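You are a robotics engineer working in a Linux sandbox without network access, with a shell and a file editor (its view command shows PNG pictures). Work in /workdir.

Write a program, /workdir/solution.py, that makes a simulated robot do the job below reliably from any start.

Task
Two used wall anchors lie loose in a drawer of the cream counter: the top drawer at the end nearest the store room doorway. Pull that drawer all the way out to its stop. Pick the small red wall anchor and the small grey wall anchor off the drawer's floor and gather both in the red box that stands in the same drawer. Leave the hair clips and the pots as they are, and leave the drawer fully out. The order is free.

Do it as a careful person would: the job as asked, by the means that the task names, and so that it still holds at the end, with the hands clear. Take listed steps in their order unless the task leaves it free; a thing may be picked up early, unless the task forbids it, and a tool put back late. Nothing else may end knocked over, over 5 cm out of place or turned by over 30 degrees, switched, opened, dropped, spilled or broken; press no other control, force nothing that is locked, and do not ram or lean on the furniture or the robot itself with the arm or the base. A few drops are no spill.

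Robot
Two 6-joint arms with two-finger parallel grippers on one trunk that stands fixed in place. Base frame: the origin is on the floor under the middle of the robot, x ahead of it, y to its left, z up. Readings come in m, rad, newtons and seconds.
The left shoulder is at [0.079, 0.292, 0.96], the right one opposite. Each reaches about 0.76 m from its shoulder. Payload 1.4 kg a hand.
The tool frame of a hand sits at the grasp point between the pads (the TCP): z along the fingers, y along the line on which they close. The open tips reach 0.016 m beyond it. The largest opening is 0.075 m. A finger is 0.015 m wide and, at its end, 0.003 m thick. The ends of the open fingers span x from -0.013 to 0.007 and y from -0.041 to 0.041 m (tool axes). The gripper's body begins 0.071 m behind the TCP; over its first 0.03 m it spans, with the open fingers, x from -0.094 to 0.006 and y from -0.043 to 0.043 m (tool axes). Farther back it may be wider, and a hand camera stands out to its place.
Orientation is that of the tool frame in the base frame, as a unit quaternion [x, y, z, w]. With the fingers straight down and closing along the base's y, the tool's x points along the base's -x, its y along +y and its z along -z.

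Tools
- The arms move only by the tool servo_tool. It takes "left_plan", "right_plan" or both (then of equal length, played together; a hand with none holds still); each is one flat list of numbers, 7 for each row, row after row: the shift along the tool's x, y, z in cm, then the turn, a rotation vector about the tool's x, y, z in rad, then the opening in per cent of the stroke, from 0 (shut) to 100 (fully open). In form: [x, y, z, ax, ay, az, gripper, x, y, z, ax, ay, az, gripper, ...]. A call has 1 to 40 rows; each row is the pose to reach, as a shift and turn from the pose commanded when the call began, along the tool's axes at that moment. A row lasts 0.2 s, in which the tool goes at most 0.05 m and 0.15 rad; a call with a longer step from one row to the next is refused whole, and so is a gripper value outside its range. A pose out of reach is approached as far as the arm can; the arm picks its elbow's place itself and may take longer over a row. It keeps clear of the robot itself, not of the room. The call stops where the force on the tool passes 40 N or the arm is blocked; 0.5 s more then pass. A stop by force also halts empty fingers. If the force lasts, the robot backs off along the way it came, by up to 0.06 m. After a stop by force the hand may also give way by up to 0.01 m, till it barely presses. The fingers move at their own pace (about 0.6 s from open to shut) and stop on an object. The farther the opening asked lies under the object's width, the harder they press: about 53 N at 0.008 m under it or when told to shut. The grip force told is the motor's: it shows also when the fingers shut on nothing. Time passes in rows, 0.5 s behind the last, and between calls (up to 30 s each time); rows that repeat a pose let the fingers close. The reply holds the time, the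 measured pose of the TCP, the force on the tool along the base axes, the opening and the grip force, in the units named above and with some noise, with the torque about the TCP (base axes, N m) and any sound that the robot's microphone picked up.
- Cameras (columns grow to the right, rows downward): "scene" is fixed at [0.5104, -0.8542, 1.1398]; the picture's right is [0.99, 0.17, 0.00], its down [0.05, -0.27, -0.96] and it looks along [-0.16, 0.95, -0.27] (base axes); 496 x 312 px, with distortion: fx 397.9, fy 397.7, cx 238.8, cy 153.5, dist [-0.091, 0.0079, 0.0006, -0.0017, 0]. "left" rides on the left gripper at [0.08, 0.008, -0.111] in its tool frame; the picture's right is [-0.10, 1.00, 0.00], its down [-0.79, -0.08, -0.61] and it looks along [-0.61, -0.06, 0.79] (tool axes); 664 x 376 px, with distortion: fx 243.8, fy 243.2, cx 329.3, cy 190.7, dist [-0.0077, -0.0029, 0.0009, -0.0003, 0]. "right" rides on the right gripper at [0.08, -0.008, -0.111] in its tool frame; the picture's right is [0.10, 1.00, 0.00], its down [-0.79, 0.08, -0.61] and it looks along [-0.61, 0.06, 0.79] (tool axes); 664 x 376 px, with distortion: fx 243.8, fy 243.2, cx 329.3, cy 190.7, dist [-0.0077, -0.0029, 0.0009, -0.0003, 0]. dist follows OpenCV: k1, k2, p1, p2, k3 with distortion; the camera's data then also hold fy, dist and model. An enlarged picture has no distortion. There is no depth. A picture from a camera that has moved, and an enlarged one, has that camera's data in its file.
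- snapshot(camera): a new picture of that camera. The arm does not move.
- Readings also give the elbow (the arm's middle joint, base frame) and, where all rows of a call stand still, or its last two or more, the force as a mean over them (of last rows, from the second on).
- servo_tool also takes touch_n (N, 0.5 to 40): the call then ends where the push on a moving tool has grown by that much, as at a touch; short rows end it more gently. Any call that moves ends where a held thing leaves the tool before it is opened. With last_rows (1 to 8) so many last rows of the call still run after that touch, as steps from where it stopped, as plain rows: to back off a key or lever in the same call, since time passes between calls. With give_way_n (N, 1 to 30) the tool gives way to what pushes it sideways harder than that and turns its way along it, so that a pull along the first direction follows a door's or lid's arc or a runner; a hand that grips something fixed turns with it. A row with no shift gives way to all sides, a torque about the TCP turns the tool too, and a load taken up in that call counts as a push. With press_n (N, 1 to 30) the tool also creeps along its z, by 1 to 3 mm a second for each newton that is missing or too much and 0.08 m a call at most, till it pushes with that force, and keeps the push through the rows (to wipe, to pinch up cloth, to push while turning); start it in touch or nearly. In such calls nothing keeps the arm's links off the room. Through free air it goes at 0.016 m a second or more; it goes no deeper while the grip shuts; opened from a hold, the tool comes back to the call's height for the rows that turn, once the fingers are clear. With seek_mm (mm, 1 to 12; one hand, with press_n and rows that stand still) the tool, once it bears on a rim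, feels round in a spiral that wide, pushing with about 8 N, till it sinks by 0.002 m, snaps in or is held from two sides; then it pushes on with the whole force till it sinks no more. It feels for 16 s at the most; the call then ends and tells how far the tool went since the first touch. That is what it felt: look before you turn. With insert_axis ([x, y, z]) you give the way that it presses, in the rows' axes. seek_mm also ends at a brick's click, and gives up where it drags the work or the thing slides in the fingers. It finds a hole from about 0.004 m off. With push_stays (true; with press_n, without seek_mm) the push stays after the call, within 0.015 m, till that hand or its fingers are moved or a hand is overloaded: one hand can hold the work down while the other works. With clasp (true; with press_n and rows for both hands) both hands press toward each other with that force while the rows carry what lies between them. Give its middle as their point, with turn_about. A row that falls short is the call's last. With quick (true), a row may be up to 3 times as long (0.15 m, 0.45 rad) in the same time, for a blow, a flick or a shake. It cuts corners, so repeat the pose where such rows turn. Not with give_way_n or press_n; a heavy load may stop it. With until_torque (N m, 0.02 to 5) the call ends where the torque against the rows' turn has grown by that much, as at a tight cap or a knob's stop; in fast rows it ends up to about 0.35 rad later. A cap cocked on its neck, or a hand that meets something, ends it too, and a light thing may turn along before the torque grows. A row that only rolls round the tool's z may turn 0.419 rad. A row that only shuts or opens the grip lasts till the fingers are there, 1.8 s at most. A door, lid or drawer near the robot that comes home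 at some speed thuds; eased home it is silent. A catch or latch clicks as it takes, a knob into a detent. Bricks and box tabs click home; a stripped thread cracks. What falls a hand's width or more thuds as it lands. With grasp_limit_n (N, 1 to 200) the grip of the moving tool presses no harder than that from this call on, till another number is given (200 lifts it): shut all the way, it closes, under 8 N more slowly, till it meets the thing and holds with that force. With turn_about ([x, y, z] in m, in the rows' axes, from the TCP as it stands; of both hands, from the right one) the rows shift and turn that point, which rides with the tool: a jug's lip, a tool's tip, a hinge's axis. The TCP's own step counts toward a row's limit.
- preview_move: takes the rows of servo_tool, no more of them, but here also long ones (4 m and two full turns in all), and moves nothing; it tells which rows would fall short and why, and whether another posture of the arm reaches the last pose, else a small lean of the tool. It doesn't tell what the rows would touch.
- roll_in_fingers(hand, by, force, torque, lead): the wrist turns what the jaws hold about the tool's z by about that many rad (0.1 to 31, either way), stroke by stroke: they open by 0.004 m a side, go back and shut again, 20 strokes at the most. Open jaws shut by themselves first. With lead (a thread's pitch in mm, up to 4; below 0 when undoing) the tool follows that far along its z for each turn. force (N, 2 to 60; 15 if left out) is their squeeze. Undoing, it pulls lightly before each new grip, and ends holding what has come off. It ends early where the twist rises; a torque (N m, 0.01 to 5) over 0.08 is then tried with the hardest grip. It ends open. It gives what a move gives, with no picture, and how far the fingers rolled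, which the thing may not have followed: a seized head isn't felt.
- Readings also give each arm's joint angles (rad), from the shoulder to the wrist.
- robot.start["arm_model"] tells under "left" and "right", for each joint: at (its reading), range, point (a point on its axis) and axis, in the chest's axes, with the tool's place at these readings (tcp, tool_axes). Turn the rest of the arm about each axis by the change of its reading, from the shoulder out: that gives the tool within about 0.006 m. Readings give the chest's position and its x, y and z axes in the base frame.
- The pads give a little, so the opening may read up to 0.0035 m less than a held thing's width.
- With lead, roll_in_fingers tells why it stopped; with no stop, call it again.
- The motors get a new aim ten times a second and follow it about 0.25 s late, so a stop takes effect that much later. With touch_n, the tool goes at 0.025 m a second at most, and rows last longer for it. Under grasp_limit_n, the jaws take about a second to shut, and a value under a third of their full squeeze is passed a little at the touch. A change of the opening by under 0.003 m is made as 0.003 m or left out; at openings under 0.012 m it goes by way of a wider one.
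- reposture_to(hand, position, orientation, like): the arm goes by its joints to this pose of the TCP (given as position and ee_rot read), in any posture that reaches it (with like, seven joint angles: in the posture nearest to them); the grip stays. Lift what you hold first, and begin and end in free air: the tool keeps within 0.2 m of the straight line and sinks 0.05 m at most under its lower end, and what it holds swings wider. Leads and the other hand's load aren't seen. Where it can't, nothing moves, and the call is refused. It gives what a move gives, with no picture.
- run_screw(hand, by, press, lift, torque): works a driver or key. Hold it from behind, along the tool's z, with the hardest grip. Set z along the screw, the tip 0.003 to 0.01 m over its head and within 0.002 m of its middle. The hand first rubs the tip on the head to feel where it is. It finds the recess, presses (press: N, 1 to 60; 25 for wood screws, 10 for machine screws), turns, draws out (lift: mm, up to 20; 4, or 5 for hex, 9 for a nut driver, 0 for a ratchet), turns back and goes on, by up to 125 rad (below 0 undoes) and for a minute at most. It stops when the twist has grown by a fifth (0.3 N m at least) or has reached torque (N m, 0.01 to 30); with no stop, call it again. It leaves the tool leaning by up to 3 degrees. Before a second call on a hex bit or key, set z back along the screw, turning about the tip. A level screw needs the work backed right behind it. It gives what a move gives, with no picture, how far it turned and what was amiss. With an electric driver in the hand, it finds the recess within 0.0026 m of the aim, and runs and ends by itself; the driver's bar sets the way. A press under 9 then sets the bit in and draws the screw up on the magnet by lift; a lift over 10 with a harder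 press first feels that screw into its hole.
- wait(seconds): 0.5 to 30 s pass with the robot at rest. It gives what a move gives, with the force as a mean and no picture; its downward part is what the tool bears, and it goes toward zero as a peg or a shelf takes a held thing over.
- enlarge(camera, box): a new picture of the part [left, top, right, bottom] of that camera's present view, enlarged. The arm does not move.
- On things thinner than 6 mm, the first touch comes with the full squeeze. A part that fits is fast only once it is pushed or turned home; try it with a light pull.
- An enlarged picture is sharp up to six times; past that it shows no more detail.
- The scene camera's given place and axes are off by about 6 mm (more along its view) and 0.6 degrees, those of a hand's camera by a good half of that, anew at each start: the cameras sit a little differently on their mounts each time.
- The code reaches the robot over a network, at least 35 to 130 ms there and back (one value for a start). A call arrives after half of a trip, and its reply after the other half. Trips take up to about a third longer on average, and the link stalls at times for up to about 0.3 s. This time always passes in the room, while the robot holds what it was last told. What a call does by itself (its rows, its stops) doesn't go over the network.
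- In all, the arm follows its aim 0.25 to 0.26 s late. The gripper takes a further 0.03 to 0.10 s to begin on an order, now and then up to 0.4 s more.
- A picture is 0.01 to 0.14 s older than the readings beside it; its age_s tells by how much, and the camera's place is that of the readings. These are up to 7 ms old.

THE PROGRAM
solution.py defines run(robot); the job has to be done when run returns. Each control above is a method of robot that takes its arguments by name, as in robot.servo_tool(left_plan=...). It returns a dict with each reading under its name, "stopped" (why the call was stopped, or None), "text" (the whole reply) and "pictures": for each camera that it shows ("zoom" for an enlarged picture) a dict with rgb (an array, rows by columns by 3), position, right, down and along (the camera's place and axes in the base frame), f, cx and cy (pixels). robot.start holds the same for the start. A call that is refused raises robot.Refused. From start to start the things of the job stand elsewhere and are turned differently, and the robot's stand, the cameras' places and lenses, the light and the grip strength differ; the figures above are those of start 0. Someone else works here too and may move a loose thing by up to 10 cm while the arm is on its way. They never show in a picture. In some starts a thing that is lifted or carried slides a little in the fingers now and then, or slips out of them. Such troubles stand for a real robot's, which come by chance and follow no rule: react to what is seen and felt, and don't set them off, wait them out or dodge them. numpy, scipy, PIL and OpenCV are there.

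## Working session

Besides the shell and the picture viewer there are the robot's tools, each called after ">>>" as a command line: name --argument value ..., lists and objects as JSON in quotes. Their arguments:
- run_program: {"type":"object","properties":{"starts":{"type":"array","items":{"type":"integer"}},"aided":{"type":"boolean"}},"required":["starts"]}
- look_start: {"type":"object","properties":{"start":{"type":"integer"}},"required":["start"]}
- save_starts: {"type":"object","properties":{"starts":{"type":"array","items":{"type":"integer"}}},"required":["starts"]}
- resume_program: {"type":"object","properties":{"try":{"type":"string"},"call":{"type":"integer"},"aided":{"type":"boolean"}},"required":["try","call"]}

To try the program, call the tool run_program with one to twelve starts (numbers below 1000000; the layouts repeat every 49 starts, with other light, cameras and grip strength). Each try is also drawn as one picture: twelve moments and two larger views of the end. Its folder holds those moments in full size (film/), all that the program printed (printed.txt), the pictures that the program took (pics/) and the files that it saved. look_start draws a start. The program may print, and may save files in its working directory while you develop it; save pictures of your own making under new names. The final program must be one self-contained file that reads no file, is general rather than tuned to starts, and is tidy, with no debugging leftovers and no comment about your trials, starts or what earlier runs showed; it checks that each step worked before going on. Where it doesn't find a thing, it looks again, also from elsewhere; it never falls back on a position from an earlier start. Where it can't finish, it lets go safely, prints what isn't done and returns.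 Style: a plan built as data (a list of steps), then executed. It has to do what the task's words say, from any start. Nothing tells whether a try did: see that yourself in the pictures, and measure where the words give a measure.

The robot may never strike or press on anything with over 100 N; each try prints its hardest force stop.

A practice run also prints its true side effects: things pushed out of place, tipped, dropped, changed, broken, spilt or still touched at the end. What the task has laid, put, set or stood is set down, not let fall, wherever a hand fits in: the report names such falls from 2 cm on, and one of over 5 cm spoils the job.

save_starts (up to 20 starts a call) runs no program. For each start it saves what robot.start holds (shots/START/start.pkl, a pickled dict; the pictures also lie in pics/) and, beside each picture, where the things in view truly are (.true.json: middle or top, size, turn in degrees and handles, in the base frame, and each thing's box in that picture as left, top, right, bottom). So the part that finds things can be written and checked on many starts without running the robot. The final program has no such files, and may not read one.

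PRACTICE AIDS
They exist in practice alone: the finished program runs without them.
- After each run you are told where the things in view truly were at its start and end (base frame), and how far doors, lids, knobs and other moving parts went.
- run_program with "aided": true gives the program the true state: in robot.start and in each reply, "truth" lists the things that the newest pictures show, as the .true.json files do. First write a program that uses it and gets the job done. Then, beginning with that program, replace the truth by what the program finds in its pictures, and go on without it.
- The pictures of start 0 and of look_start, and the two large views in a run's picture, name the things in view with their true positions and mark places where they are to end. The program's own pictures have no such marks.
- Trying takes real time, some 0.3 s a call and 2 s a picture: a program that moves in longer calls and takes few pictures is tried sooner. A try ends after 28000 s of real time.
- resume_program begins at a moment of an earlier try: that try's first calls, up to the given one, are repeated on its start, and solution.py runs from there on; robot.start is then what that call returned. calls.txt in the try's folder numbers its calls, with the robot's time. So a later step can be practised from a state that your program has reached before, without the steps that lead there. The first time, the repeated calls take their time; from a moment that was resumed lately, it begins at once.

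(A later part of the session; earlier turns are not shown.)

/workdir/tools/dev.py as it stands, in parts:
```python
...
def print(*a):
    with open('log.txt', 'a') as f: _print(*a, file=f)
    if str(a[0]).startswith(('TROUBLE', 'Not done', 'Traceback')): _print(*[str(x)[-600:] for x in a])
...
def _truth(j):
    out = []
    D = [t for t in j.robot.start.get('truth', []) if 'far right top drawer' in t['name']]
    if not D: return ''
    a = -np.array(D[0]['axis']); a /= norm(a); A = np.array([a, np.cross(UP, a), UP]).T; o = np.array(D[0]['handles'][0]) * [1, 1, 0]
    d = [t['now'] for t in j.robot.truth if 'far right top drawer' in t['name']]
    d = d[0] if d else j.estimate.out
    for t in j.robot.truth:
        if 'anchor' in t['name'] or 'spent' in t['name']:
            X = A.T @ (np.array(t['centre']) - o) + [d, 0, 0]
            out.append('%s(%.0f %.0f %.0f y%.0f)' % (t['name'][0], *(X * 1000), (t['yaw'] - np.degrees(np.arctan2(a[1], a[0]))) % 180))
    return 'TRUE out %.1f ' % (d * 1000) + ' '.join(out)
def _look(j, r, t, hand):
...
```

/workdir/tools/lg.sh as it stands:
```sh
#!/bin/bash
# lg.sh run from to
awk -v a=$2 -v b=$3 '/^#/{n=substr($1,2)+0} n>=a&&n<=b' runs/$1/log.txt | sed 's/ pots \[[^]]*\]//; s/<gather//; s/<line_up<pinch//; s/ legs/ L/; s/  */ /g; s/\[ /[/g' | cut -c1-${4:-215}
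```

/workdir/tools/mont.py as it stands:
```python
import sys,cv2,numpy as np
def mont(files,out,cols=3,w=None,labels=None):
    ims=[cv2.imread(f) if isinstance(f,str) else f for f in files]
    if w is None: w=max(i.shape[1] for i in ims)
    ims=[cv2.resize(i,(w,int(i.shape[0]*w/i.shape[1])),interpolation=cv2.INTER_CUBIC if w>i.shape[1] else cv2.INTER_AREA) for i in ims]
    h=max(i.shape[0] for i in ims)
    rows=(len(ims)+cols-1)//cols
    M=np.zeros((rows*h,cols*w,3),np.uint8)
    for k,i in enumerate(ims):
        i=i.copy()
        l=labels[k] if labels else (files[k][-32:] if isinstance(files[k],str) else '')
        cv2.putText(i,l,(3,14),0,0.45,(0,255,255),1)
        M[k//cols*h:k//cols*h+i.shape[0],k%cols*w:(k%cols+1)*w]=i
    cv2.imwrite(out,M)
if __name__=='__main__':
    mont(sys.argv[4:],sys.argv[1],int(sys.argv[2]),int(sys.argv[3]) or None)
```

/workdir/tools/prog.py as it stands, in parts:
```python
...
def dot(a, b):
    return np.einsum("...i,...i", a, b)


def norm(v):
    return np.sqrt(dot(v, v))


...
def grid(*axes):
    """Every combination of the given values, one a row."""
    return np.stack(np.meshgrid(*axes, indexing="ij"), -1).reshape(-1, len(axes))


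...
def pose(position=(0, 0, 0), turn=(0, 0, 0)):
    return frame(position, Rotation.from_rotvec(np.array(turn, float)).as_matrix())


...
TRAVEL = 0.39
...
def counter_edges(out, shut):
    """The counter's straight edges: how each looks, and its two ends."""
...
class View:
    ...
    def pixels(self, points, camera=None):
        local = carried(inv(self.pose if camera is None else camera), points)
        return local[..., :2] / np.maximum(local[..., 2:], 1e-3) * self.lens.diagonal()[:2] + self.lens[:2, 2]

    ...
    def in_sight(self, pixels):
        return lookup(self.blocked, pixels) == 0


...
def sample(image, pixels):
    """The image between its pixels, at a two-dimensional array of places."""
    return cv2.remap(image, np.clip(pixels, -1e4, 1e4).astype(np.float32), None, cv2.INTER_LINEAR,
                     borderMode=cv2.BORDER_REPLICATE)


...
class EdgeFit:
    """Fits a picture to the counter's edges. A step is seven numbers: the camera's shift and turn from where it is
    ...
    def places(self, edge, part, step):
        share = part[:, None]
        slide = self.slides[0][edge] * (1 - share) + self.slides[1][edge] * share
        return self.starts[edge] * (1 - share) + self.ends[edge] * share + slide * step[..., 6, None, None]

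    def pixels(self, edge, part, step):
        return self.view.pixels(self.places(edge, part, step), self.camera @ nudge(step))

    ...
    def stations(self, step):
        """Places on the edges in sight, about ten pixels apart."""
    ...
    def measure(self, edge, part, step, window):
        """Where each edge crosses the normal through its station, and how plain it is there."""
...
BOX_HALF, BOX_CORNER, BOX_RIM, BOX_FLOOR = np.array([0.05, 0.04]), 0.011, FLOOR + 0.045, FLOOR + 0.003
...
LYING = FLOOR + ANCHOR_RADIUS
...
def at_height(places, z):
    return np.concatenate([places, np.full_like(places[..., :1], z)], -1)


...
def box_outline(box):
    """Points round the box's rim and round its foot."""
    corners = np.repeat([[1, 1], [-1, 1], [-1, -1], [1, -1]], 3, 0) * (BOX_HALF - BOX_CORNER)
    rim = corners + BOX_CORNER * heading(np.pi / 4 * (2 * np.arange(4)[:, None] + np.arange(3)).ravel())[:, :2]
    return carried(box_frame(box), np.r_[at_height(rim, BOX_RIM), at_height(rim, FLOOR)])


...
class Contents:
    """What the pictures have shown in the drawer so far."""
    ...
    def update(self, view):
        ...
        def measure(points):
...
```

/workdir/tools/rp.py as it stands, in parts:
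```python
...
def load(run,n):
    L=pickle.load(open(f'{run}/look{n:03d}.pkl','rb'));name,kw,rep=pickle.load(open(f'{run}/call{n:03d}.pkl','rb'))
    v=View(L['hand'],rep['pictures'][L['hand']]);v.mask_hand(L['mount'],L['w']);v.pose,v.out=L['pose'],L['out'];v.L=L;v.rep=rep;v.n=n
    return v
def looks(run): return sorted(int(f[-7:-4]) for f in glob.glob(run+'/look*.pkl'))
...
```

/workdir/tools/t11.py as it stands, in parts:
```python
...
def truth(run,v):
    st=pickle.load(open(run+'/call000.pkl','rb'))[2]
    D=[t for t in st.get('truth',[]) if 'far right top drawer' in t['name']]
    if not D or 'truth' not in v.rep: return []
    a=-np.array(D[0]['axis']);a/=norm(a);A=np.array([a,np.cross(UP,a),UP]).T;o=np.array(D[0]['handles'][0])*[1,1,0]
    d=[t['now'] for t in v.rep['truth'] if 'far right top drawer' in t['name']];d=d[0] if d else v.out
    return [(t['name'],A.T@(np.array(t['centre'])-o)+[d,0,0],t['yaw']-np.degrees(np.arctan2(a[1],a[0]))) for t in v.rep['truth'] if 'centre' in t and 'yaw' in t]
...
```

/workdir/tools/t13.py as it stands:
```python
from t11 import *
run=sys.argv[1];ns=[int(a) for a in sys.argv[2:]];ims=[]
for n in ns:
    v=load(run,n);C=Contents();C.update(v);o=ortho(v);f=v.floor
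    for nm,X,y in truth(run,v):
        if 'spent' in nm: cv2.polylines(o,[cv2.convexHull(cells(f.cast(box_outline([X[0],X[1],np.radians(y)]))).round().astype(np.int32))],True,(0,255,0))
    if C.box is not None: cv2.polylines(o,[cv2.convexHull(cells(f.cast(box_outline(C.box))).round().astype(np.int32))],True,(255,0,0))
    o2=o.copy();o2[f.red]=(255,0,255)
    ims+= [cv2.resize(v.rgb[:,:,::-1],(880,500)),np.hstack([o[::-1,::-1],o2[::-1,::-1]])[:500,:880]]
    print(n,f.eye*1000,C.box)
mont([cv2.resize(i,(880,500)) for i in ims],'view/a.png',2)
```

```bash
cd /workdir; tools/lg.sh 012_start7 40 200 225 | grep -v "settle<\|travel<" | sed 's/TRUE out/T/; s/step \[[^]]*\] \[[^]]*\]//; s/ s(123 -128 719 y105)//'
```

```text
#40 t127 l take L1 at [229.2 -62.3 713.8] lag [2.3 -1.1 11. ] 0.4d F [-4.2 5.5 3.1] w 7.5 
 RELEASE [12. 0.] [-90. 10. 0.] z 719.9 1.3s
#41 t131 l carry_to_box L1 at [227.6 -58.8 771.5] lag [-2.3 2.5 -10.2] 1.1d F [2.4 -1.2 -1.9] w 7.5 
#43 LOOK l True 128/146 chi4  out 389.5 box(122 -129 y105) grey(268 -199 y4 n4) T 390.0 w(120 -114 763 y91) w(267 -197 700 y5) 2.9s
#47 t147 l touch_down<lower L1 at [118.5 -114.8 718.8] lag [2.2 -2.4 6.1] 0.7d F [-0.5 0.3 2.2] w 7.5 
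#48 t149 l grip<let_go L1 at [117.9 -114.7 717.9] lag [1.6 -2.3 5.2] 0.7d F [0. -0.7 1.7] w 17.3 
#49 t152 l back_off<let_go L1 at [116.1 -111. 780.1] lag [-1.8 3.7 -8.9] 1.1d F [-2.7 2.2 -1. ] w 17.3 
#50 LOOK l True 136/151 chi1  out 389.5 box(122 -130 y105) grey(269 -199 y5 n5) T 390.0 w(119 -116 703 y93) w(267 -197 700 y5) 2.8s
 GRASP right yaw,lean,roll [-95. 0. 0.] off 3.000000000000001 open 0.056 cost 3.75 z 712.0 4.5s
#53 LOOK r True 200/228 chi9  out 390.0 box(114 -132 y109) grey(269 -199 y5 n5) T 390.0 w(119 -116 703 y93) w(267 -197 700 y5) 2.9s
#55 LOOK r True 128/149 chi3  out 390.0 box(83 -92 y0) grey(269 -199 y5 n5) T 390.0 w(119 -116 703 y93) w(267 -197 700 y5) 2.5s
#59 LOOK r True 82/98 chi2  out 390.1 box(83 -92 y0) grey(269 -199 y5 n5) T 390.0 w(119 -116 703 y93) w(267 -197 700 y5) 2.4s
#60 t196 r touch_down<take L1 at [269. -196.1 717.9] lag [4.6 0.4 17.9] 0.6d F [-0.6 0.4 5.8] w 56.1 
#61 t198 r touch_down<take L1 at [269. -196.6 717. ] lag [4.6 -0.2 28. ] 0.7d F [-5.4 -2.5 12. ] w 56.1 
TROUBLE put the grey anchor in the box - the fingers did not reach the drawer's floor
 GRASP right yaw,lean,roll [-95. 0. 0.] off 3.000000000000001 open 0.056 cost 3.84 z 712.0 5.8s
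#64 LOOK r True 138/158 chi1  out 390.2 box(86 -103 y0) grey(269 -199 y5 n5) T 389.9 w(119 -116 703 y93) w(267 -198 700 y6) 2.5s
#68 LOOK r True 82/96 chi1  out 390.2 box(86 -103 y0) grey(269 -199 y5 n5) T 389.9 w(119 -116 703 y93) w(267 -198 700 y6) 2.4s
#69 t223 r touch_down<take L1 at [267.4 -196.4 710.3] lag [2.5 -0.6 9.8] 0.6d F [-5.6 -2.2 3.3] w 56.1 
#70 t225 r take L1 at [267.6 -196.1 710.5] lag [2.7 -0.3 9.9] 0.8d F [-2. -1. 3.8] w 36.7 
TROUBLE put the grey anchor in the box - there is no room to reach into the box
#71 t231 r touch_down<lower<recover L1 at [267.9 -196.6 710.4] lag [2.2 -0.9 9.3] 0.8d F [-4.1 -1.9 4.4] w 36.7 
#72 t233 r grip<let_go<recover L1 at [270.2 -196. 710.7] lag [4.5 -0.2 9.6] 1.3d F [-4.8 -2.6 3.3] w 46.9 
#73 t236 r back_off<let_go<recover L1 at [265.8 -198.7 780.1] lag [-4.4 -2.7 -8.9] 1.4d F [-0.3 -0.2 -2.5] w 46.9 
#75 LOOK r True 232/261 chi9  out 390.8 box(86 -103 y0) grey(275 -199 y3 n1) T 390.0 w(119 -116 703 y93) w(274 -198 700 y2) 3.1s
#77 LOOK r True 199/234 chi3  out 390.7 box(86 -103 y0) grey(273 -199 y2 n2) T 390.0 w(119 -116 703 y93) w(274 -198 700 y2) 2.9s
 GRASP right yaw,lean,roll [-90. -5. 0.] off 3.000000000000001 open 0.056 cost 4.45 z 712.3 5.2s
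#80 LOOK r True 195/227 chi4  out 390.8 box(112 -133 y107) grey(273 -199 y2 n2) T 390.0 w(119 -116 703 y93) w(274 -198 700 y2) 3.0s
#82 LOOK r True 156/175 chi4  out 390.8 box(109 -132 y111) grey(273 -199 y2 n2) T 390.0 w(119 -116 703 y93) w(274 -198 700 y2) 2.4s
#87 LOOK r True 95/115 chi1  out 390.8 box(109 -132 y111) grey(273 -199 y2 n2) T 390.0 w(119 -116 703 y93) w(274 -198 700 y2) 2.4s
#88 t296 r touch_down<take L1 at [273.5 -195.3 711.9] lag [0.2 0.8 9.9] 0.2d F [-6.7 -3.5 4.1] w 56.1 
#89 t298 r take L1 at [274.6 -194.9 711.7] lag [1.3 1.1 9.7] 0.4d F [-2.8 -1.1 4.2] w 36.7 
TROUBLE put the grey anchor in the box - there is no room to reach into the box
#90 t304 r touch_down<lower<recover L1 at [274.7 -195. 711.8] lag [3.2 1.5 10.3] 0.5d F [3. 2. 3.2] w 36.7 
#91 t306 r grip<let_go<recover L1 at [277.3 -194.8 712.3] lag [5.8 1.8 10.8] 1.1d F [0.6 2.5 3.7] w 46.6 
#92 t309 r back_off<let_go<recover L1 at [275.8 -196.3 783.1] lag [-1.5 -1.5 -5.9] 0.5d F [4.9 2.8 -1.4] w 46.9 
#95 LOOK l True 236/263 chi7  out 390.7 box(122 -130 y105) grey(282 -200 y0 n1) T 390.0 w(119 -116 703 y93) w(281 -197 700 y2) 3.4s
#97 LOOK l True 183/222 chi3  out 390.9 box(122 -130 y105) grey(281 -198 y1 n2) T 390.0 w(119 -116 703 y93) w(281 -197 700 y2) 2.9s
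 GRASP left yaw,lean,roll [170. 30. -20.] off 0.0 open 0.02 cost 4.47 z 716.4 5.5s
#99 LOOK l True 106/122 chi5  out 391.0 box(122 -130 y105) grey(281 -198 y1 n2) T 390.0 w(119 -116 703 y93) w(281 -197 700 y2) 2.3s
#101 LOOK l True 97/111 chi8  out 391.0 box(122 -130 y105) grey(280 -198 y1 n3) T 390.0 w(119 -116 703 y93) w(281 -197 700 y2) 2.0s
#106 LOOK l True 44/62 chi0  out 391.0 box(122 -130 y105) grey(280 -198 y1 n3) T 390.0 w(119 -116 703 y93) w(281 -197 700 y2) 1.4s
#107 t369 l touch_down<take L1 at [273.2 -191.3 715.3] lag [3.7 -2.9 13.4] 1.0d F [-1.8 2.4 2.8] w 20.1 
#108 t371 l take L1 at [277. -196. 719.1] lag [7.5 -7.6 18.8] 2.1d F [-1.7 2. 4.6] w 0.0 
#109 t373 l grip<take L1 at [276.8 -191.3 715.3] lag [7.3 -2.9 15. ] 1.4d F [-0.7 0.8 3.7] w 20.1 
#110 t376 l back_off<take L1 at [274.6 -188.3 760.7] lag [-2.2 3. -12.6] 1.3d F [2.9 -2.2 -2.6] w 20.1 
TROUBLE put the grey anchor in the box - the fingers missed the anchor
#112 LOOK l True 249/273 chi7  out 390.3 box(122 -130 y105) grey(287 -194 y174 n1) T 389.0 w(119 -116 703 y93) w(284 -192 700 y175) 2.3s
#114 LOOK l True 121/147 chi2  out 390.2 box(122 -130 y105) grey(287 -193 y174 n2) T 389.0 w(119 -116 703 y93) w(284 -192 700 y175) 2.1s
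 GRASP right yaw,lean,roll [180. 25. -20.] off 0.0 open 0.028 cost 3.41 z 717.9 3.0s
#117 LOOK r True 104/124 chi5  out 390.3 box(122 -130 y105) grey(287 -193 y174 n2) T 389.0 w(284 -192 700 y175) 2.1s
#119 LOOK r True 82/91 chi2  out 390.3 box(122 -130 y105) grey(283 -192 y175 n3) T 389.0 w(284 -192 700 y175) 1.9s
#123 LOOK r True 69/86 chi6  out 390.3 box(122 -130 y105) grey(280 -192 y175 n4) T 389.0 w(284 -192 700 y175) 1.3s
#124 t430 r touch_down<take L1 at [275.8 -186.3 716.9] lag [5. 0.1 11. ] 0.7d F [-1.6 -0.6 4.8] w 27.5 
#125 t432 r take L1 at [275.2 -187.7 715.3] lag [4.4 -1.3 12.4] 0.6d F [0.1 -0.2 4.7] w 6.5 
 RELEASE [-12. -9.] [90. 20. -10.] z 721.9 0.8s
#126 t435 r carry_to_box L1 at [270.6 -190.5 777.2] lag [-3.5 -4.8 -8.6] 1.2d F [0.5 -1.9 -2.8] w 6.5 
#128 LOOK r True 199/223 chi10  out 390.9 box(122 -131 y105) T 389.0 w(119 -116 703 y93) w(137 -143 762 y84) 2.6s
#132 t453 r touch_down<lower L1 at [131.8 -143.4 721.2] lag [3.4 -0.7 4.3] 0.7d F [0.8 -0.4 2.1] w 6.5 
#133 t455 r grip<let_go L1 at [131.4 -143.2 720.4] lag [3. -0.5 3.5] 0.6d F [0.1 -1.4 2.1] w 17.3 
#134 t458 r back_off<let_go L1 at [129.2 -146.1 784.1] lag [-2.2 -2.9 -4.9] 0.8d F [-0.6 -0.8 -4.3] w 17.3 
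#135 LOOK r True 200/245 chi1  out 391.0 box(122 -131 y105) T 388.9 w(119 -116 703 y90) w(135 -137 703 y84) 2.6s
#137 LOOK r True 237/272 chi6  out 389.6 box(122 -131 y105) grey(300 -233 y178 n1) T 388.9 w(119 -116 703 y90) w(135 -137 703 y84) 3.0s
#139 LOOK r True 211/236 chi4  out 389.7 box(122 -131 y105) T 388.9 w(119 -116 703 y90) w(135 -137 703 y84) 2.5s
#142 LOOK l True 236/261 chi2  out 389.8 box(122 -130 y105) T 388.9 w(119 -116 703 y90) w(135 -137 703 y84) 3.2s
#144 LOOK l True 159/199 chi3  out 389.6 box(122 -130 y105) T 388.9 w(119 -116 703 y90) w(135 -137 703 y84) 2.5s
#146 LOOK l True 237/268 chi4  out 389.4 box(122 -130 y106) T 388.9 w(119 -116 703 y90) w(135 -137 703 y84) 2.8s
#149 LOOK r True 131/155 chi2  out 389.5 box(121 -129 y105) grey(509 209 y31 n1) T 388.9 w(119 -116 703 y90) w(135 -137 703 y84) 2.9s
#152 LOOK l True 149/178 chi3  out 389.6 box(120 -131 y106) grey(509 209 y31 n1) T 388.9 w(119 -116 703 y90) w(135 -137 703 y84) 2.8s
#154 LOOK l True 145/160 chi3  out 389.5 box(120 -131 y106) grey(509 209 y31 n1) T 388.9 w(119 -116 703 y90) w(135 -137 703 y84) 2.3s
#156 LOOK l True 190/203 chi3  out 389.2 box(120 -131 y106) grey(509 209 y31 n1) T 388.9 w(119 -116 703 y90) w(135 -137 703 y84) 2.2s
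#158 LOOK l True 208/226 chi2  out 389.0 box(120 -131 y106) grey(509 209 y31 n1) T 388.9 w(119 -116 703 y90) w(135 -137 703 y84) 2.4s
#160 LOOK l True 134/199 chi3  out 388.9 box(119 -130 y106) grey(509 209 y31 n1) T 388.9 w(119 -116 703 y90) w(135 -137 703 y84) 3.0s
TROUBLE put the grey anchor in the box - the anchor could not be lined up
#162 LOOK l True 147/176 chi5  out 389.0 box(120 -131 y106) T 388.9 w(119 -116 703 y90) w(135 -137 703 y84) 3.2s
#164 LOOK l True 248/270 chi1  out 389.3 box(120 -131 y106) T 388.9 w(119 -116 703 y90) w(135 -137 703 y84) 2.4s
#166 LOOK l True 204/236 chi1  out 389.3 box(121 -130 y104) T 388.9 w(119 -116 703 y90) w(135 -137 703 y84) 2.8s
#168 LOOK l True 239/266 chi3  out 389.2 box(122 -130 y106) T 388.9 w(119 -116 703 y90) w(135 -137 703 y84) 2.9s
#171 LOOK r True 189/207 chi4  out 389.1 box(122 -130 y106) T 388.9 w(119 -116 703 y90) w(135 -137 703 y84) 2.8s
#173 LOOK r True 192/235 chi3  out 389.1 box(122 -130 y106) T 388.9 w(119 -116 703 y90) w(135 -137 703 y84) 2.5s
TROUBLE put the grey anchor in the box - the anchor is not in sight
```

```bash
cd /workdir && python3 tools/t13.py runs/012_start7 55 75 77 && cat > tools/t16.py <<'E'
from t11 import *
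K,S,E_=counter_edges(TRAVEL,False)
alongy=[k for k in range(len(K)) if np.abs(E_[k]-S[k]).argmax()==1]
print([(k,K[k],round((S[k][0]+TRAVEL)*1000),round(S[k][2]*1000)) for k in alongy])
for run in sys.argv[1:]:
    for n in looks(run):
        v=load(run,n)
        if v.out<0.35 or not v.L['fitted'] or v.pose[2,3]<0.76: continue
        C=Contents();C.update(v);T=[X for nm,X,y in truth(run,v) if 'anchor' in nm and X[2]<0.702]
        errs=[(a.centre-X[:2])*1000 for a in C.anchors.values() if a for X in T if norm(a.centre-X[:2])<0.015]
        if not errs: continue
        f=EdgeFit(v,None,v.pose,v.out,np.eye(7));s=np.zeros(7);e,p=f.stations(s);t,nr,pl=f.measure(e,p,s,4);at=f.pixels(e,p,s)
        g=dot((v.pixels(f.places(e,p,s)+[.001,0,0])-at),nr);r=dot(t-at,nr)/g
        print(run[-7:],n,v.hand[0],'eye',(v.floor.eye*1000).round(),'dir',v.pose[:2,2]*10,'err',np.mean(errs,0),' '.join('%d:%d/%+.1f'%(k,((e==k)&(pl>0)).sum(),np.median(r[(e==k)&(pl>0)])) for k in alongy if ((e==k)&(pl>0)).sum()>2))
E
python3 tools/t16.py runs/012_start{8,9,10,11,12}
```

```text
55 [ 275.8 -277.7  874.1] [ 0.1 -0.1  0. ]
75 [  89.  -172.9 1006.2] None
77 [ 209.9 -104.8 1033.6] None
[(0, np.str_('wood'), 405, 854), (1, np.str_('step'), 405, 880), (5, np.str_('bar'), 0, 771), (8, np.str_('step'), 33, 848), (9, np.str_('step'), 51, 848), (10, np.str_('step'), 61, 796), (11, np.str_('soft'), 61, 696), (12, np.str_('soft'), 513, 696)]
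_start8 29 l eye [ -4.  67. 994.] dir [ 7.1 -0.5] err [ 0.6 -2. ] 0:20/+0.1 1:19/-0.3 8:65/-0.0 9:65/+0.1 12:3/+2.7
_start8 31 l eye [146.   9. 916.] dir [ 5.8 -4.5] err [-10.9  -2.6] 0:16/-2.6 1:14/-0.3 11:4/+0.3 12:24/+1.3
_start8 33 l eye [140.   8. 867.] dir [ 5.7 -4.5] err [-8.9 -3.7] 11:7/+0.5 12:21/-1.4
_start8 42 l eye [126. -23. 847.] dir [-2.6 -8.4] err [-11.4  -4.6] 8:20/+14.7 9:19/-7.5 10:9/+0.4 11:13/-0.0
_start8 44 l eye [124. -26. 850.] dir [-1.2 -8.5] err [-2.6 -3.7] 8:18/+18.2 9:18/-2.6 10:29/-0.0 11:14/-1.3
_start8 46 l eye [100. -35. 852.] dir [ 0.9 -8.5] err [-1.1 -3.4] 8:18/-0.1 9:15/-0.4 10:24/-0.0 11:12/-0.5
_start8 53 l eye [ 98. -34. 856.] dir [ 0.9 -8.5] err [-0.4 -2.8] 8:19/-2.3 9:18/+0.7 10:23/-0.0 11:12/-0.7
_start8 56 r eye [ 195. -235.  963.] dir [1.7 5.2] err [ 0.3 -0.5] 0:17/-0.2 1:15/+1.6 8:17/-0.6 9:24/+0.4 10:35/-0.1 11:26/-0.1 12:14/+1.2
_start8 58 r eye [ 196. -229.  889.] dir [1.7 5.2] err [-0.4 -1. ] 10:16/+0.0 11:32/-0.0 12:19/+0.3
_start8 62 r eye [ 195. -230.  847.] dir [1.7 5.2] err [2. 1.] 11:34/-0.4 12:17/+1.4
_start9 26 l eye [  -8.   10. 1005.] dir [ 6.6 -0.4] err [ 1.2 -0.3] 0:20/-0.5 1:19/-0.2 8:66/+0.0 9:66/-0.1 12:4/-2.7
_start9 28 l eye [  86.  -24. 1040.] dir [5.9 2. ] err [ 1.2 -0.8] 0:37/+0.7 1:35/-0.5 8:6/+0.1 9:15/-0.1 10:15/+0.1 11:11/-2.8 12:10/+3.3
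_start9 30 l eye [ 178.   91. 1020.] dir [ 4.5 -6.2] err [-0.5 -1.2] 0:31/-0.4 1:30/+0.1 8:7/-0.2 9:19/+0.2 10:14/-0.2 11:10/-0.3 12:31/+2.0
_start9 32 l eye [189.  43. 950.] dir [ 4.4 -5.9] err [-0.6 -0.5] 0:22/-0.0 1:19/-0.3 10:3/+0.1 11:10/-0.5 12:30/+3.3
_start9 34 l eye [190.  41. 880.] dir [ 4.5 -5.9] err [ 1.2 -0.1] 0:19/-1.2 11:10/+0.0 12:26/+3.7
_start9 38 l eye [188.  41. 828.] dir [ 4.5 -5.9] err [-1.3 -0.8] 12:22/+0.6
_start9 54 r eye [ 169. -202.  952.] dir [4.8 4.8] err [-1.5  0.7] 0:17/+0.1 1:15/-1.6 11:19/-0.4 12:10/+2.3
_start9 56 r eye [ 178. -197.  883.] dir [4.9 4.8] err [2.7 1.5] 0:6/-0.3 11:20/-0.0 12:9/+0.7
_start9 60 r eye [ 176. -197.  834.] dir [4.9 4.8] err [1.5 2.4] 12:9/-1.3
start10 26 l eye [ -9.  10. 995.] dir [ 7.  -0.4] err [ 1.  -0.9] 0:19/-0.5 1:19/-0.0 8:65/-0.0 9:66/+0.1 12:4/-0.2
start10 28 l eye [120.  82. 950.] dir [ 5.3 -4.2] err [ 0.4 -0.3] 0:20/-0.5 1:18/+1.0 10:20/+0.0 11:15/-0.3 12:18/+2.3
start10 30 l eye [124.  77. 880.] dir [ 5.4 -4.3] err [ 0.3 -2.6] 11:18/-0.0 12:19/-0.1
start10 34 l eye [123.  78. 832.] dir [ 5.4 -4.3] err [ 0.4 -3. ] 11:16/-0.0 12:20/+0.2
start10 48 l eye [170. -22. 991.] dir [ 5.1 -7.3] err [-0.5 -0.6] 0:31/+0.4 1:29/-0.4 12:22/+0.6
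start10 51 r eye [ 205. -167.  918.] dir [8.3 2.8] err [0.2 0.9] 0:38/+0.3 1:36/-1.3 12:20/+1.1
start10 53 r eye [ 205. -170.  841.] dir [8.4 2.8] err [1.1 2. ] 0:30/+4.8 1:11/+0.4 12:16/-2.5
start10 57 r eye [ 210. -171.  793.] dir [8.5 2.7] err [-3.1 -0.2] 12:14/-2.2
start11 27 l eye [-11.   4. 996.] dir [ 7.  -0.5] err [-0.  -0.5] 0:18/-0.8 1:17/+0.3 8:66/-0.0 9:66/+0.1 12:4/+1.4
start11 29 l eye [113. -56. 993.] dir [ 8.8 -0.7] err [-0.5 -1. ] 0:39/-0.6 1:36/-0.1 12:21/+2.3
start11 31 l eye [220.  12. 922.] dir [ 4.9 -6.8] err [-4.3  0.8] 0:19/+0.1 1:17/-0.8 12:31/+0.6
start11 33 l eye [220.  10. 857.] dir [ 4.9 -6.9] err [-5.2 -0.6] 0:13/-2.8 12:27/+0.6
start11 38 l eye [220.  12. 803.] dir [ 4.9 -6.9] err [-4.6 -1.7] 12:20/-0.7
start11 50 l eye [176.  24. 860.] dir [-3.1 -7.8] err [-0.6 -2.4] 8:19/-0.8 9:19/-0.1 10:27/+0.1 11:21/-1.2
start11 53 r eye [ 258. -239.  938.] dir [3.2 6.7] err [0.  0.4] 0:23/+0.0 1:19/-0.1 9:5/-0.1 10:10/+0.0 11:18/-0.9 12:16/+0.2
start11 55 r eye [ 262. -237.  873.] dir [3.3 6.7] err [0.1 0.6] 0:13/-0.0 11:12/-0.6 12:16/+1.1
start12 27 l eye [ -3.   3. 993.] dir [ 7.  -0.5] err [-0.1 -3.8] 0:17/-0.6 1:16/+0.1 8:66/-0.0 9:65/+0.0 12:3/-12.0
start12 29 l eye [128. -42. 990.] dir [8.3 3.1] err [-1.  -0.8] 0:56/+0.3 1:54/-1.1 12:20/+2.1
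start12 31 l eye [ 234. -119.  881.] dir [6.1 6. ] err [-4.1 -3.7] 0:18/-0.6 1:14/+9.5 12:30/+1.0
start12 33 l eye [ 234. -122.  854.] dir [6.1 6. ] err [-5.5 -5.4] 0:14/+24.2 12:31/+0.9
start12 37 l eye [ 234. -120.  801.] dir [6. 6.] err [-4.9 -4.3] 12:27/-0.1
start12 42 l eye [168.  15. 855.] dir [-0.6 -8.4] err [-5.  -4.6] 8:16/+7.5 9:16/-9.8 10:15/-0.6 11:21/-0.7
start12 50 l eye [162.  12. 859.] dir [-0.7 -8.4] err [-0.3 -3.8] 8:15/-17.7 9:16/+0.7 10:26/+0.0 11:21/-0.2
```

View /workdir/view/a.png

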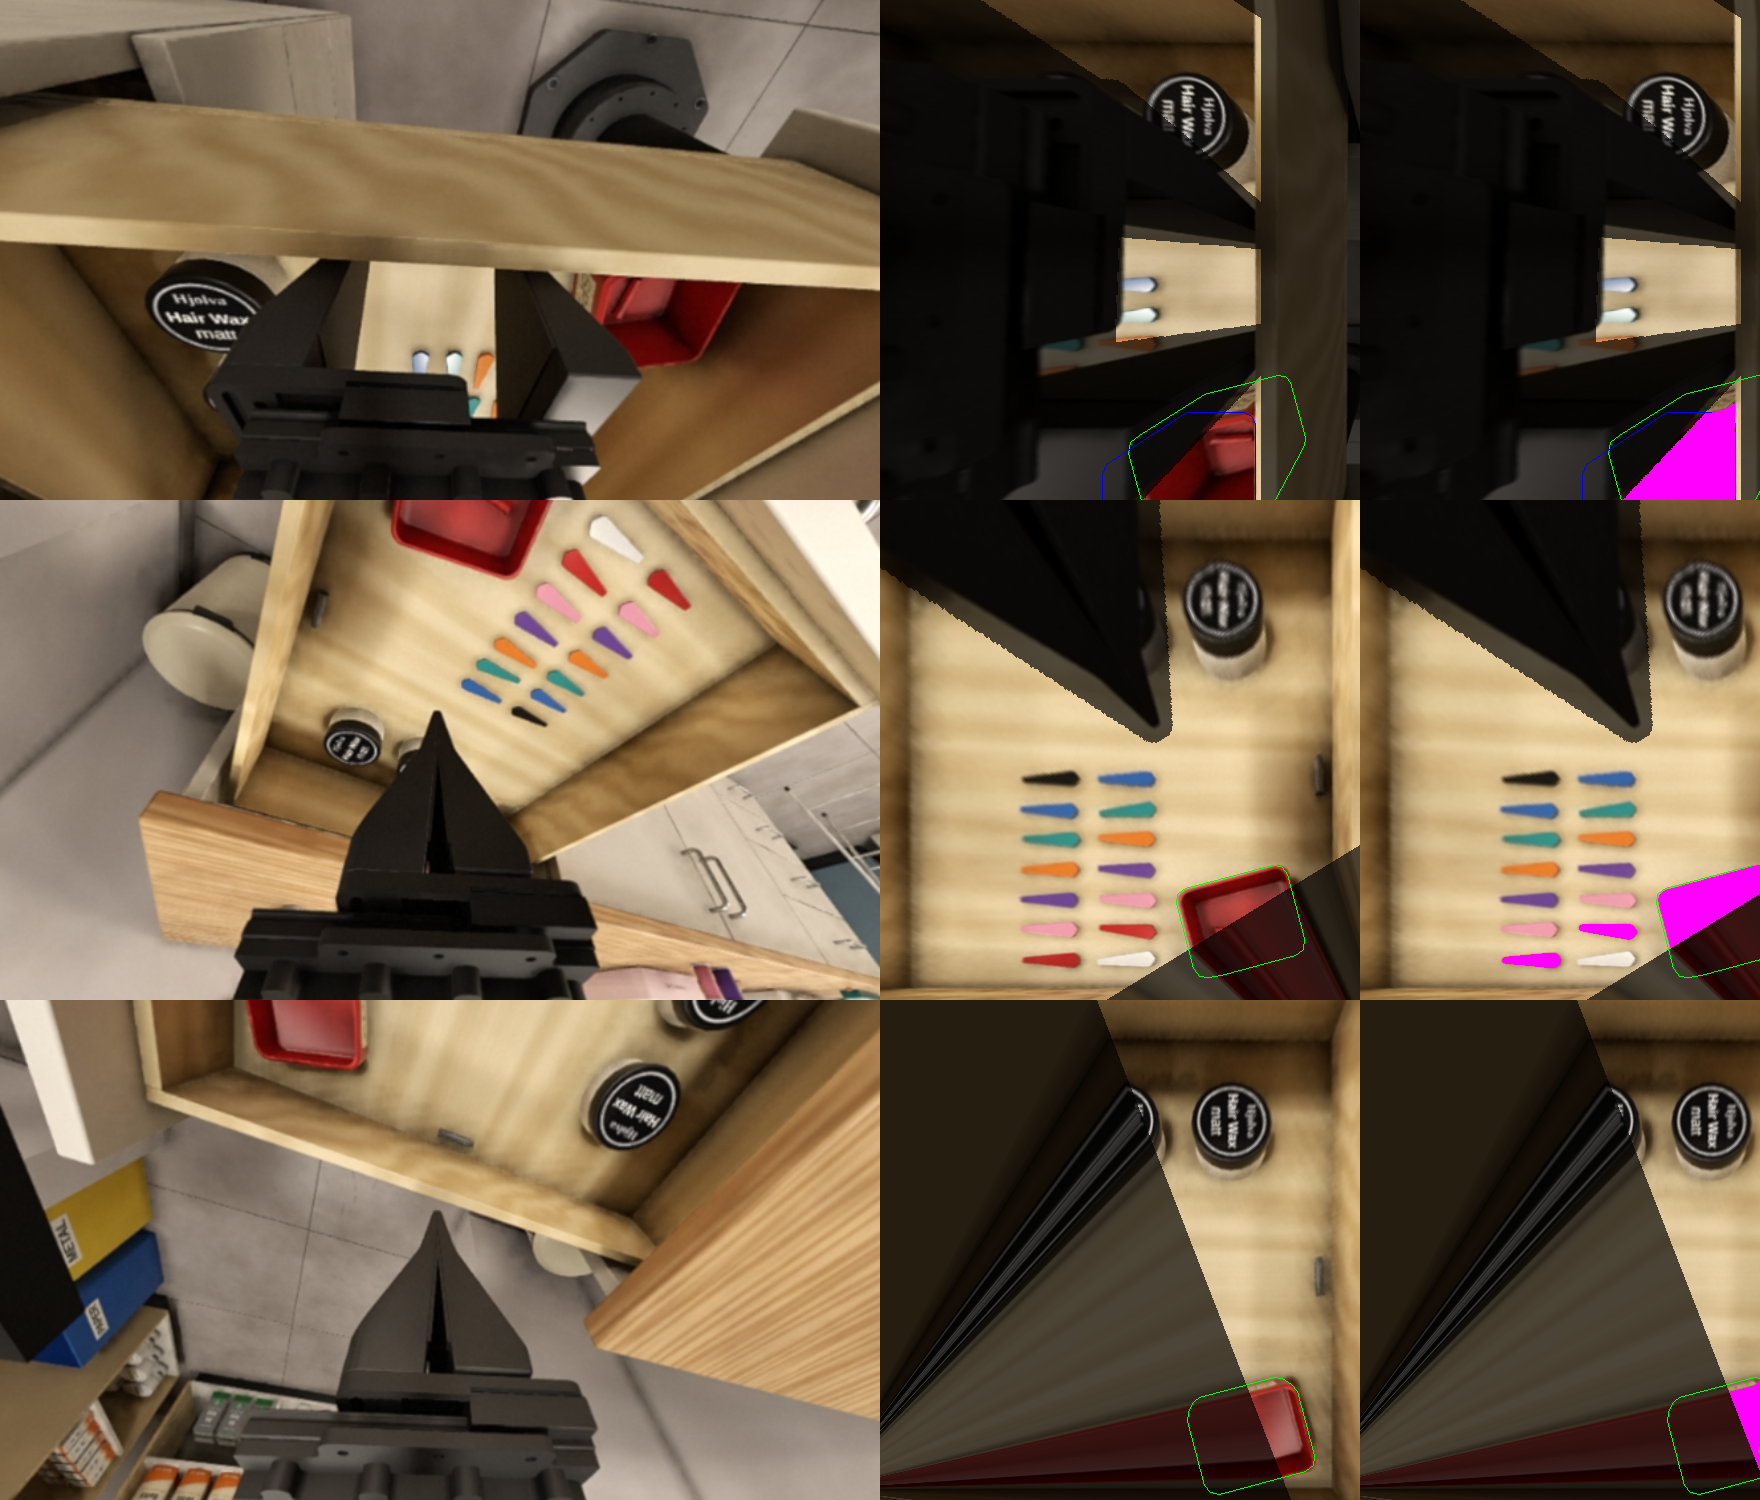

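```bash
cd /workdir && python3 tools/rp.py runs/012_start8 29 31 33 42
```

```text
(no output)
```

View /workdir/view/a.png

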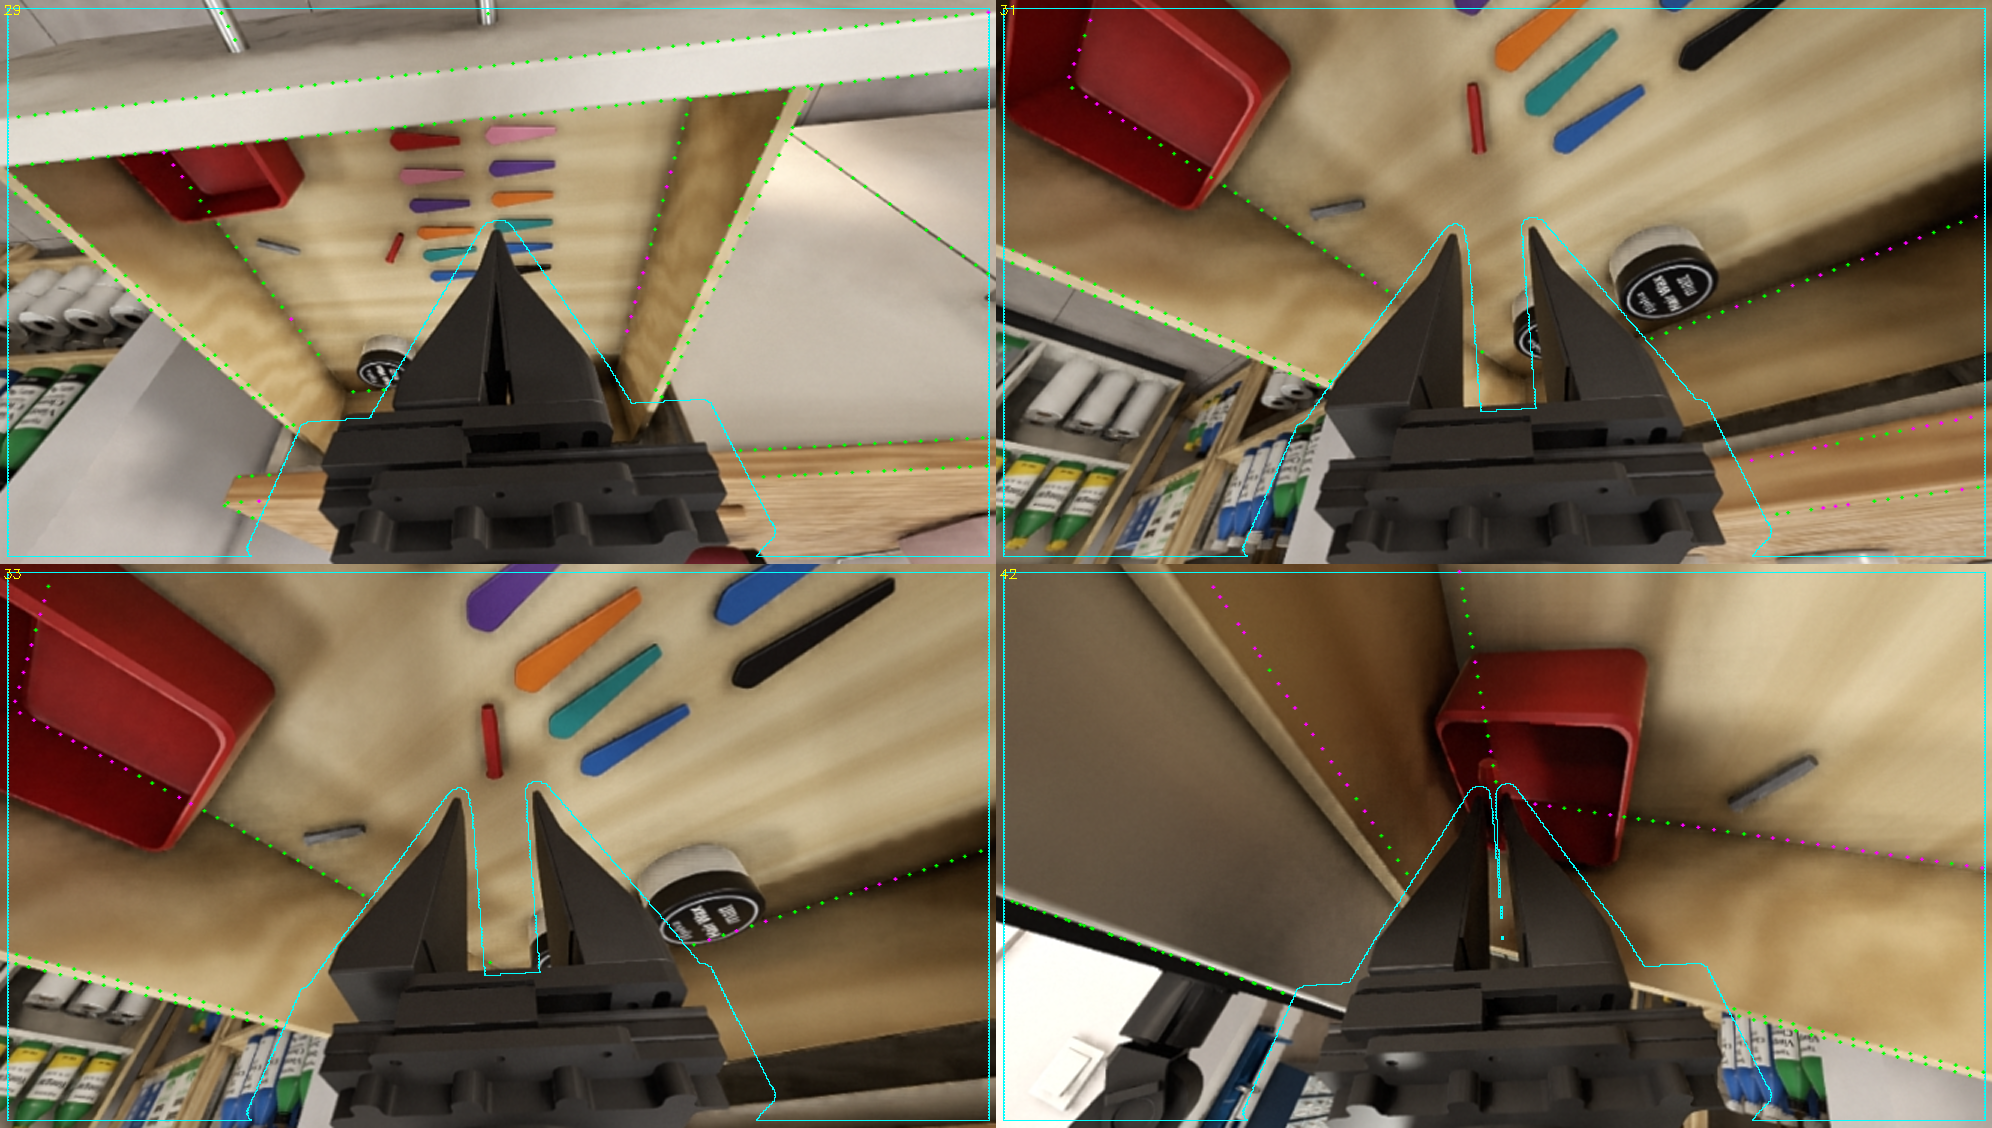

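```bash
cd /workdir && cat > tools/cache.py <<'E'
"""cache landmarks (pixel, true drawer-frame point) for each look of aided runs"""
from t11 import *
for run in sys.argv[1:]:
    if os.path.exists(run+'/marks.pkl'): continue
    M={}
    for n in looks(run):
        v=load(run,n);M[n]=[]
        if v.out<0.25 or v.pose[2,3]<0.76: continue
        C=Contents();C.update(v);T=truth(run,v)
        for a in C.anchors.values():
            for nm,X,y in T:
                if a and 'anchor' in nm and X[2]<0.702 and norm(a.centre-X[:2])<0.018: M[n].append(('a',v.pixels(at_height(a.centre,LYING)[None]-[v.out,0,0])[0],at_height(X[:2],LYING)))
        for nm,X,y in T:
            if 'spent' in nm and C.box is not None and norm(C.box[:2]-X[:2])<0.018 and abs(np.sin(C.box[2]-np.radians(y)))<0.06 and v.in_sight(v.pixels(box_outline(C.box)[:12]-[v.out,0,0])).mean()>0.8:
                M[n].append(('b',v.pixels(at_height(C.box[:2],BOX_RIM-.01)[None]-[v.out,0,0])[0],at_height(X[:2],BOX_RIM-.01)))
    pickle.dump(M,open(run+'/marks.pkl','wb'))
E
export OMP_NUM_THREADS=1; time (python3 tools/cache.py runs/010_start* & python3 tools/cache.py runs/012_start*; wait)
cat > tools/t17.py <<'E'
from t11 import *
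ims=[];labs=[]
for run,n in [('012_start9',30),('012_start9',32),('012_start9',34),('012_start9',38),('012_start10',28),('012_start10',30),('012_start10',51),('012_start11',29),('012_start11',55),('012_start8',58),('012_start8',62),('012_start12',29)]:
    v=load('runs/'+run,n)
    G=grid(np.arange(.87,.66,-.0005),np.arange(.22,-.22,-.001)).reshape(420,440,2)
    P=np.dstack([np.full(G.shape[:2],.516-v.out),G[...,1],G[...,0]]);im=sample(v.rgb,v.pixels(P))[:,:,::-1].copy()
    im=np.clip(255*(im/255.)**.7,0,255).astype(np.uint8)
    for z in (.696,.776,.796): im[int(round((.87-z)/.0005)),::6]=(0,255,0)
    ims.append(im);labs.append(f'{run[4:]}#{n} {(v.pose[:3,3]*1000+[v.out*1000,0,0]).round()}')
mont(ims,'view/a.png',4,labels=labs)
E
python3 tools/t17.py
```

```text
real	4m9.230s
user	5m50.620s
sys	0m17.197s
```

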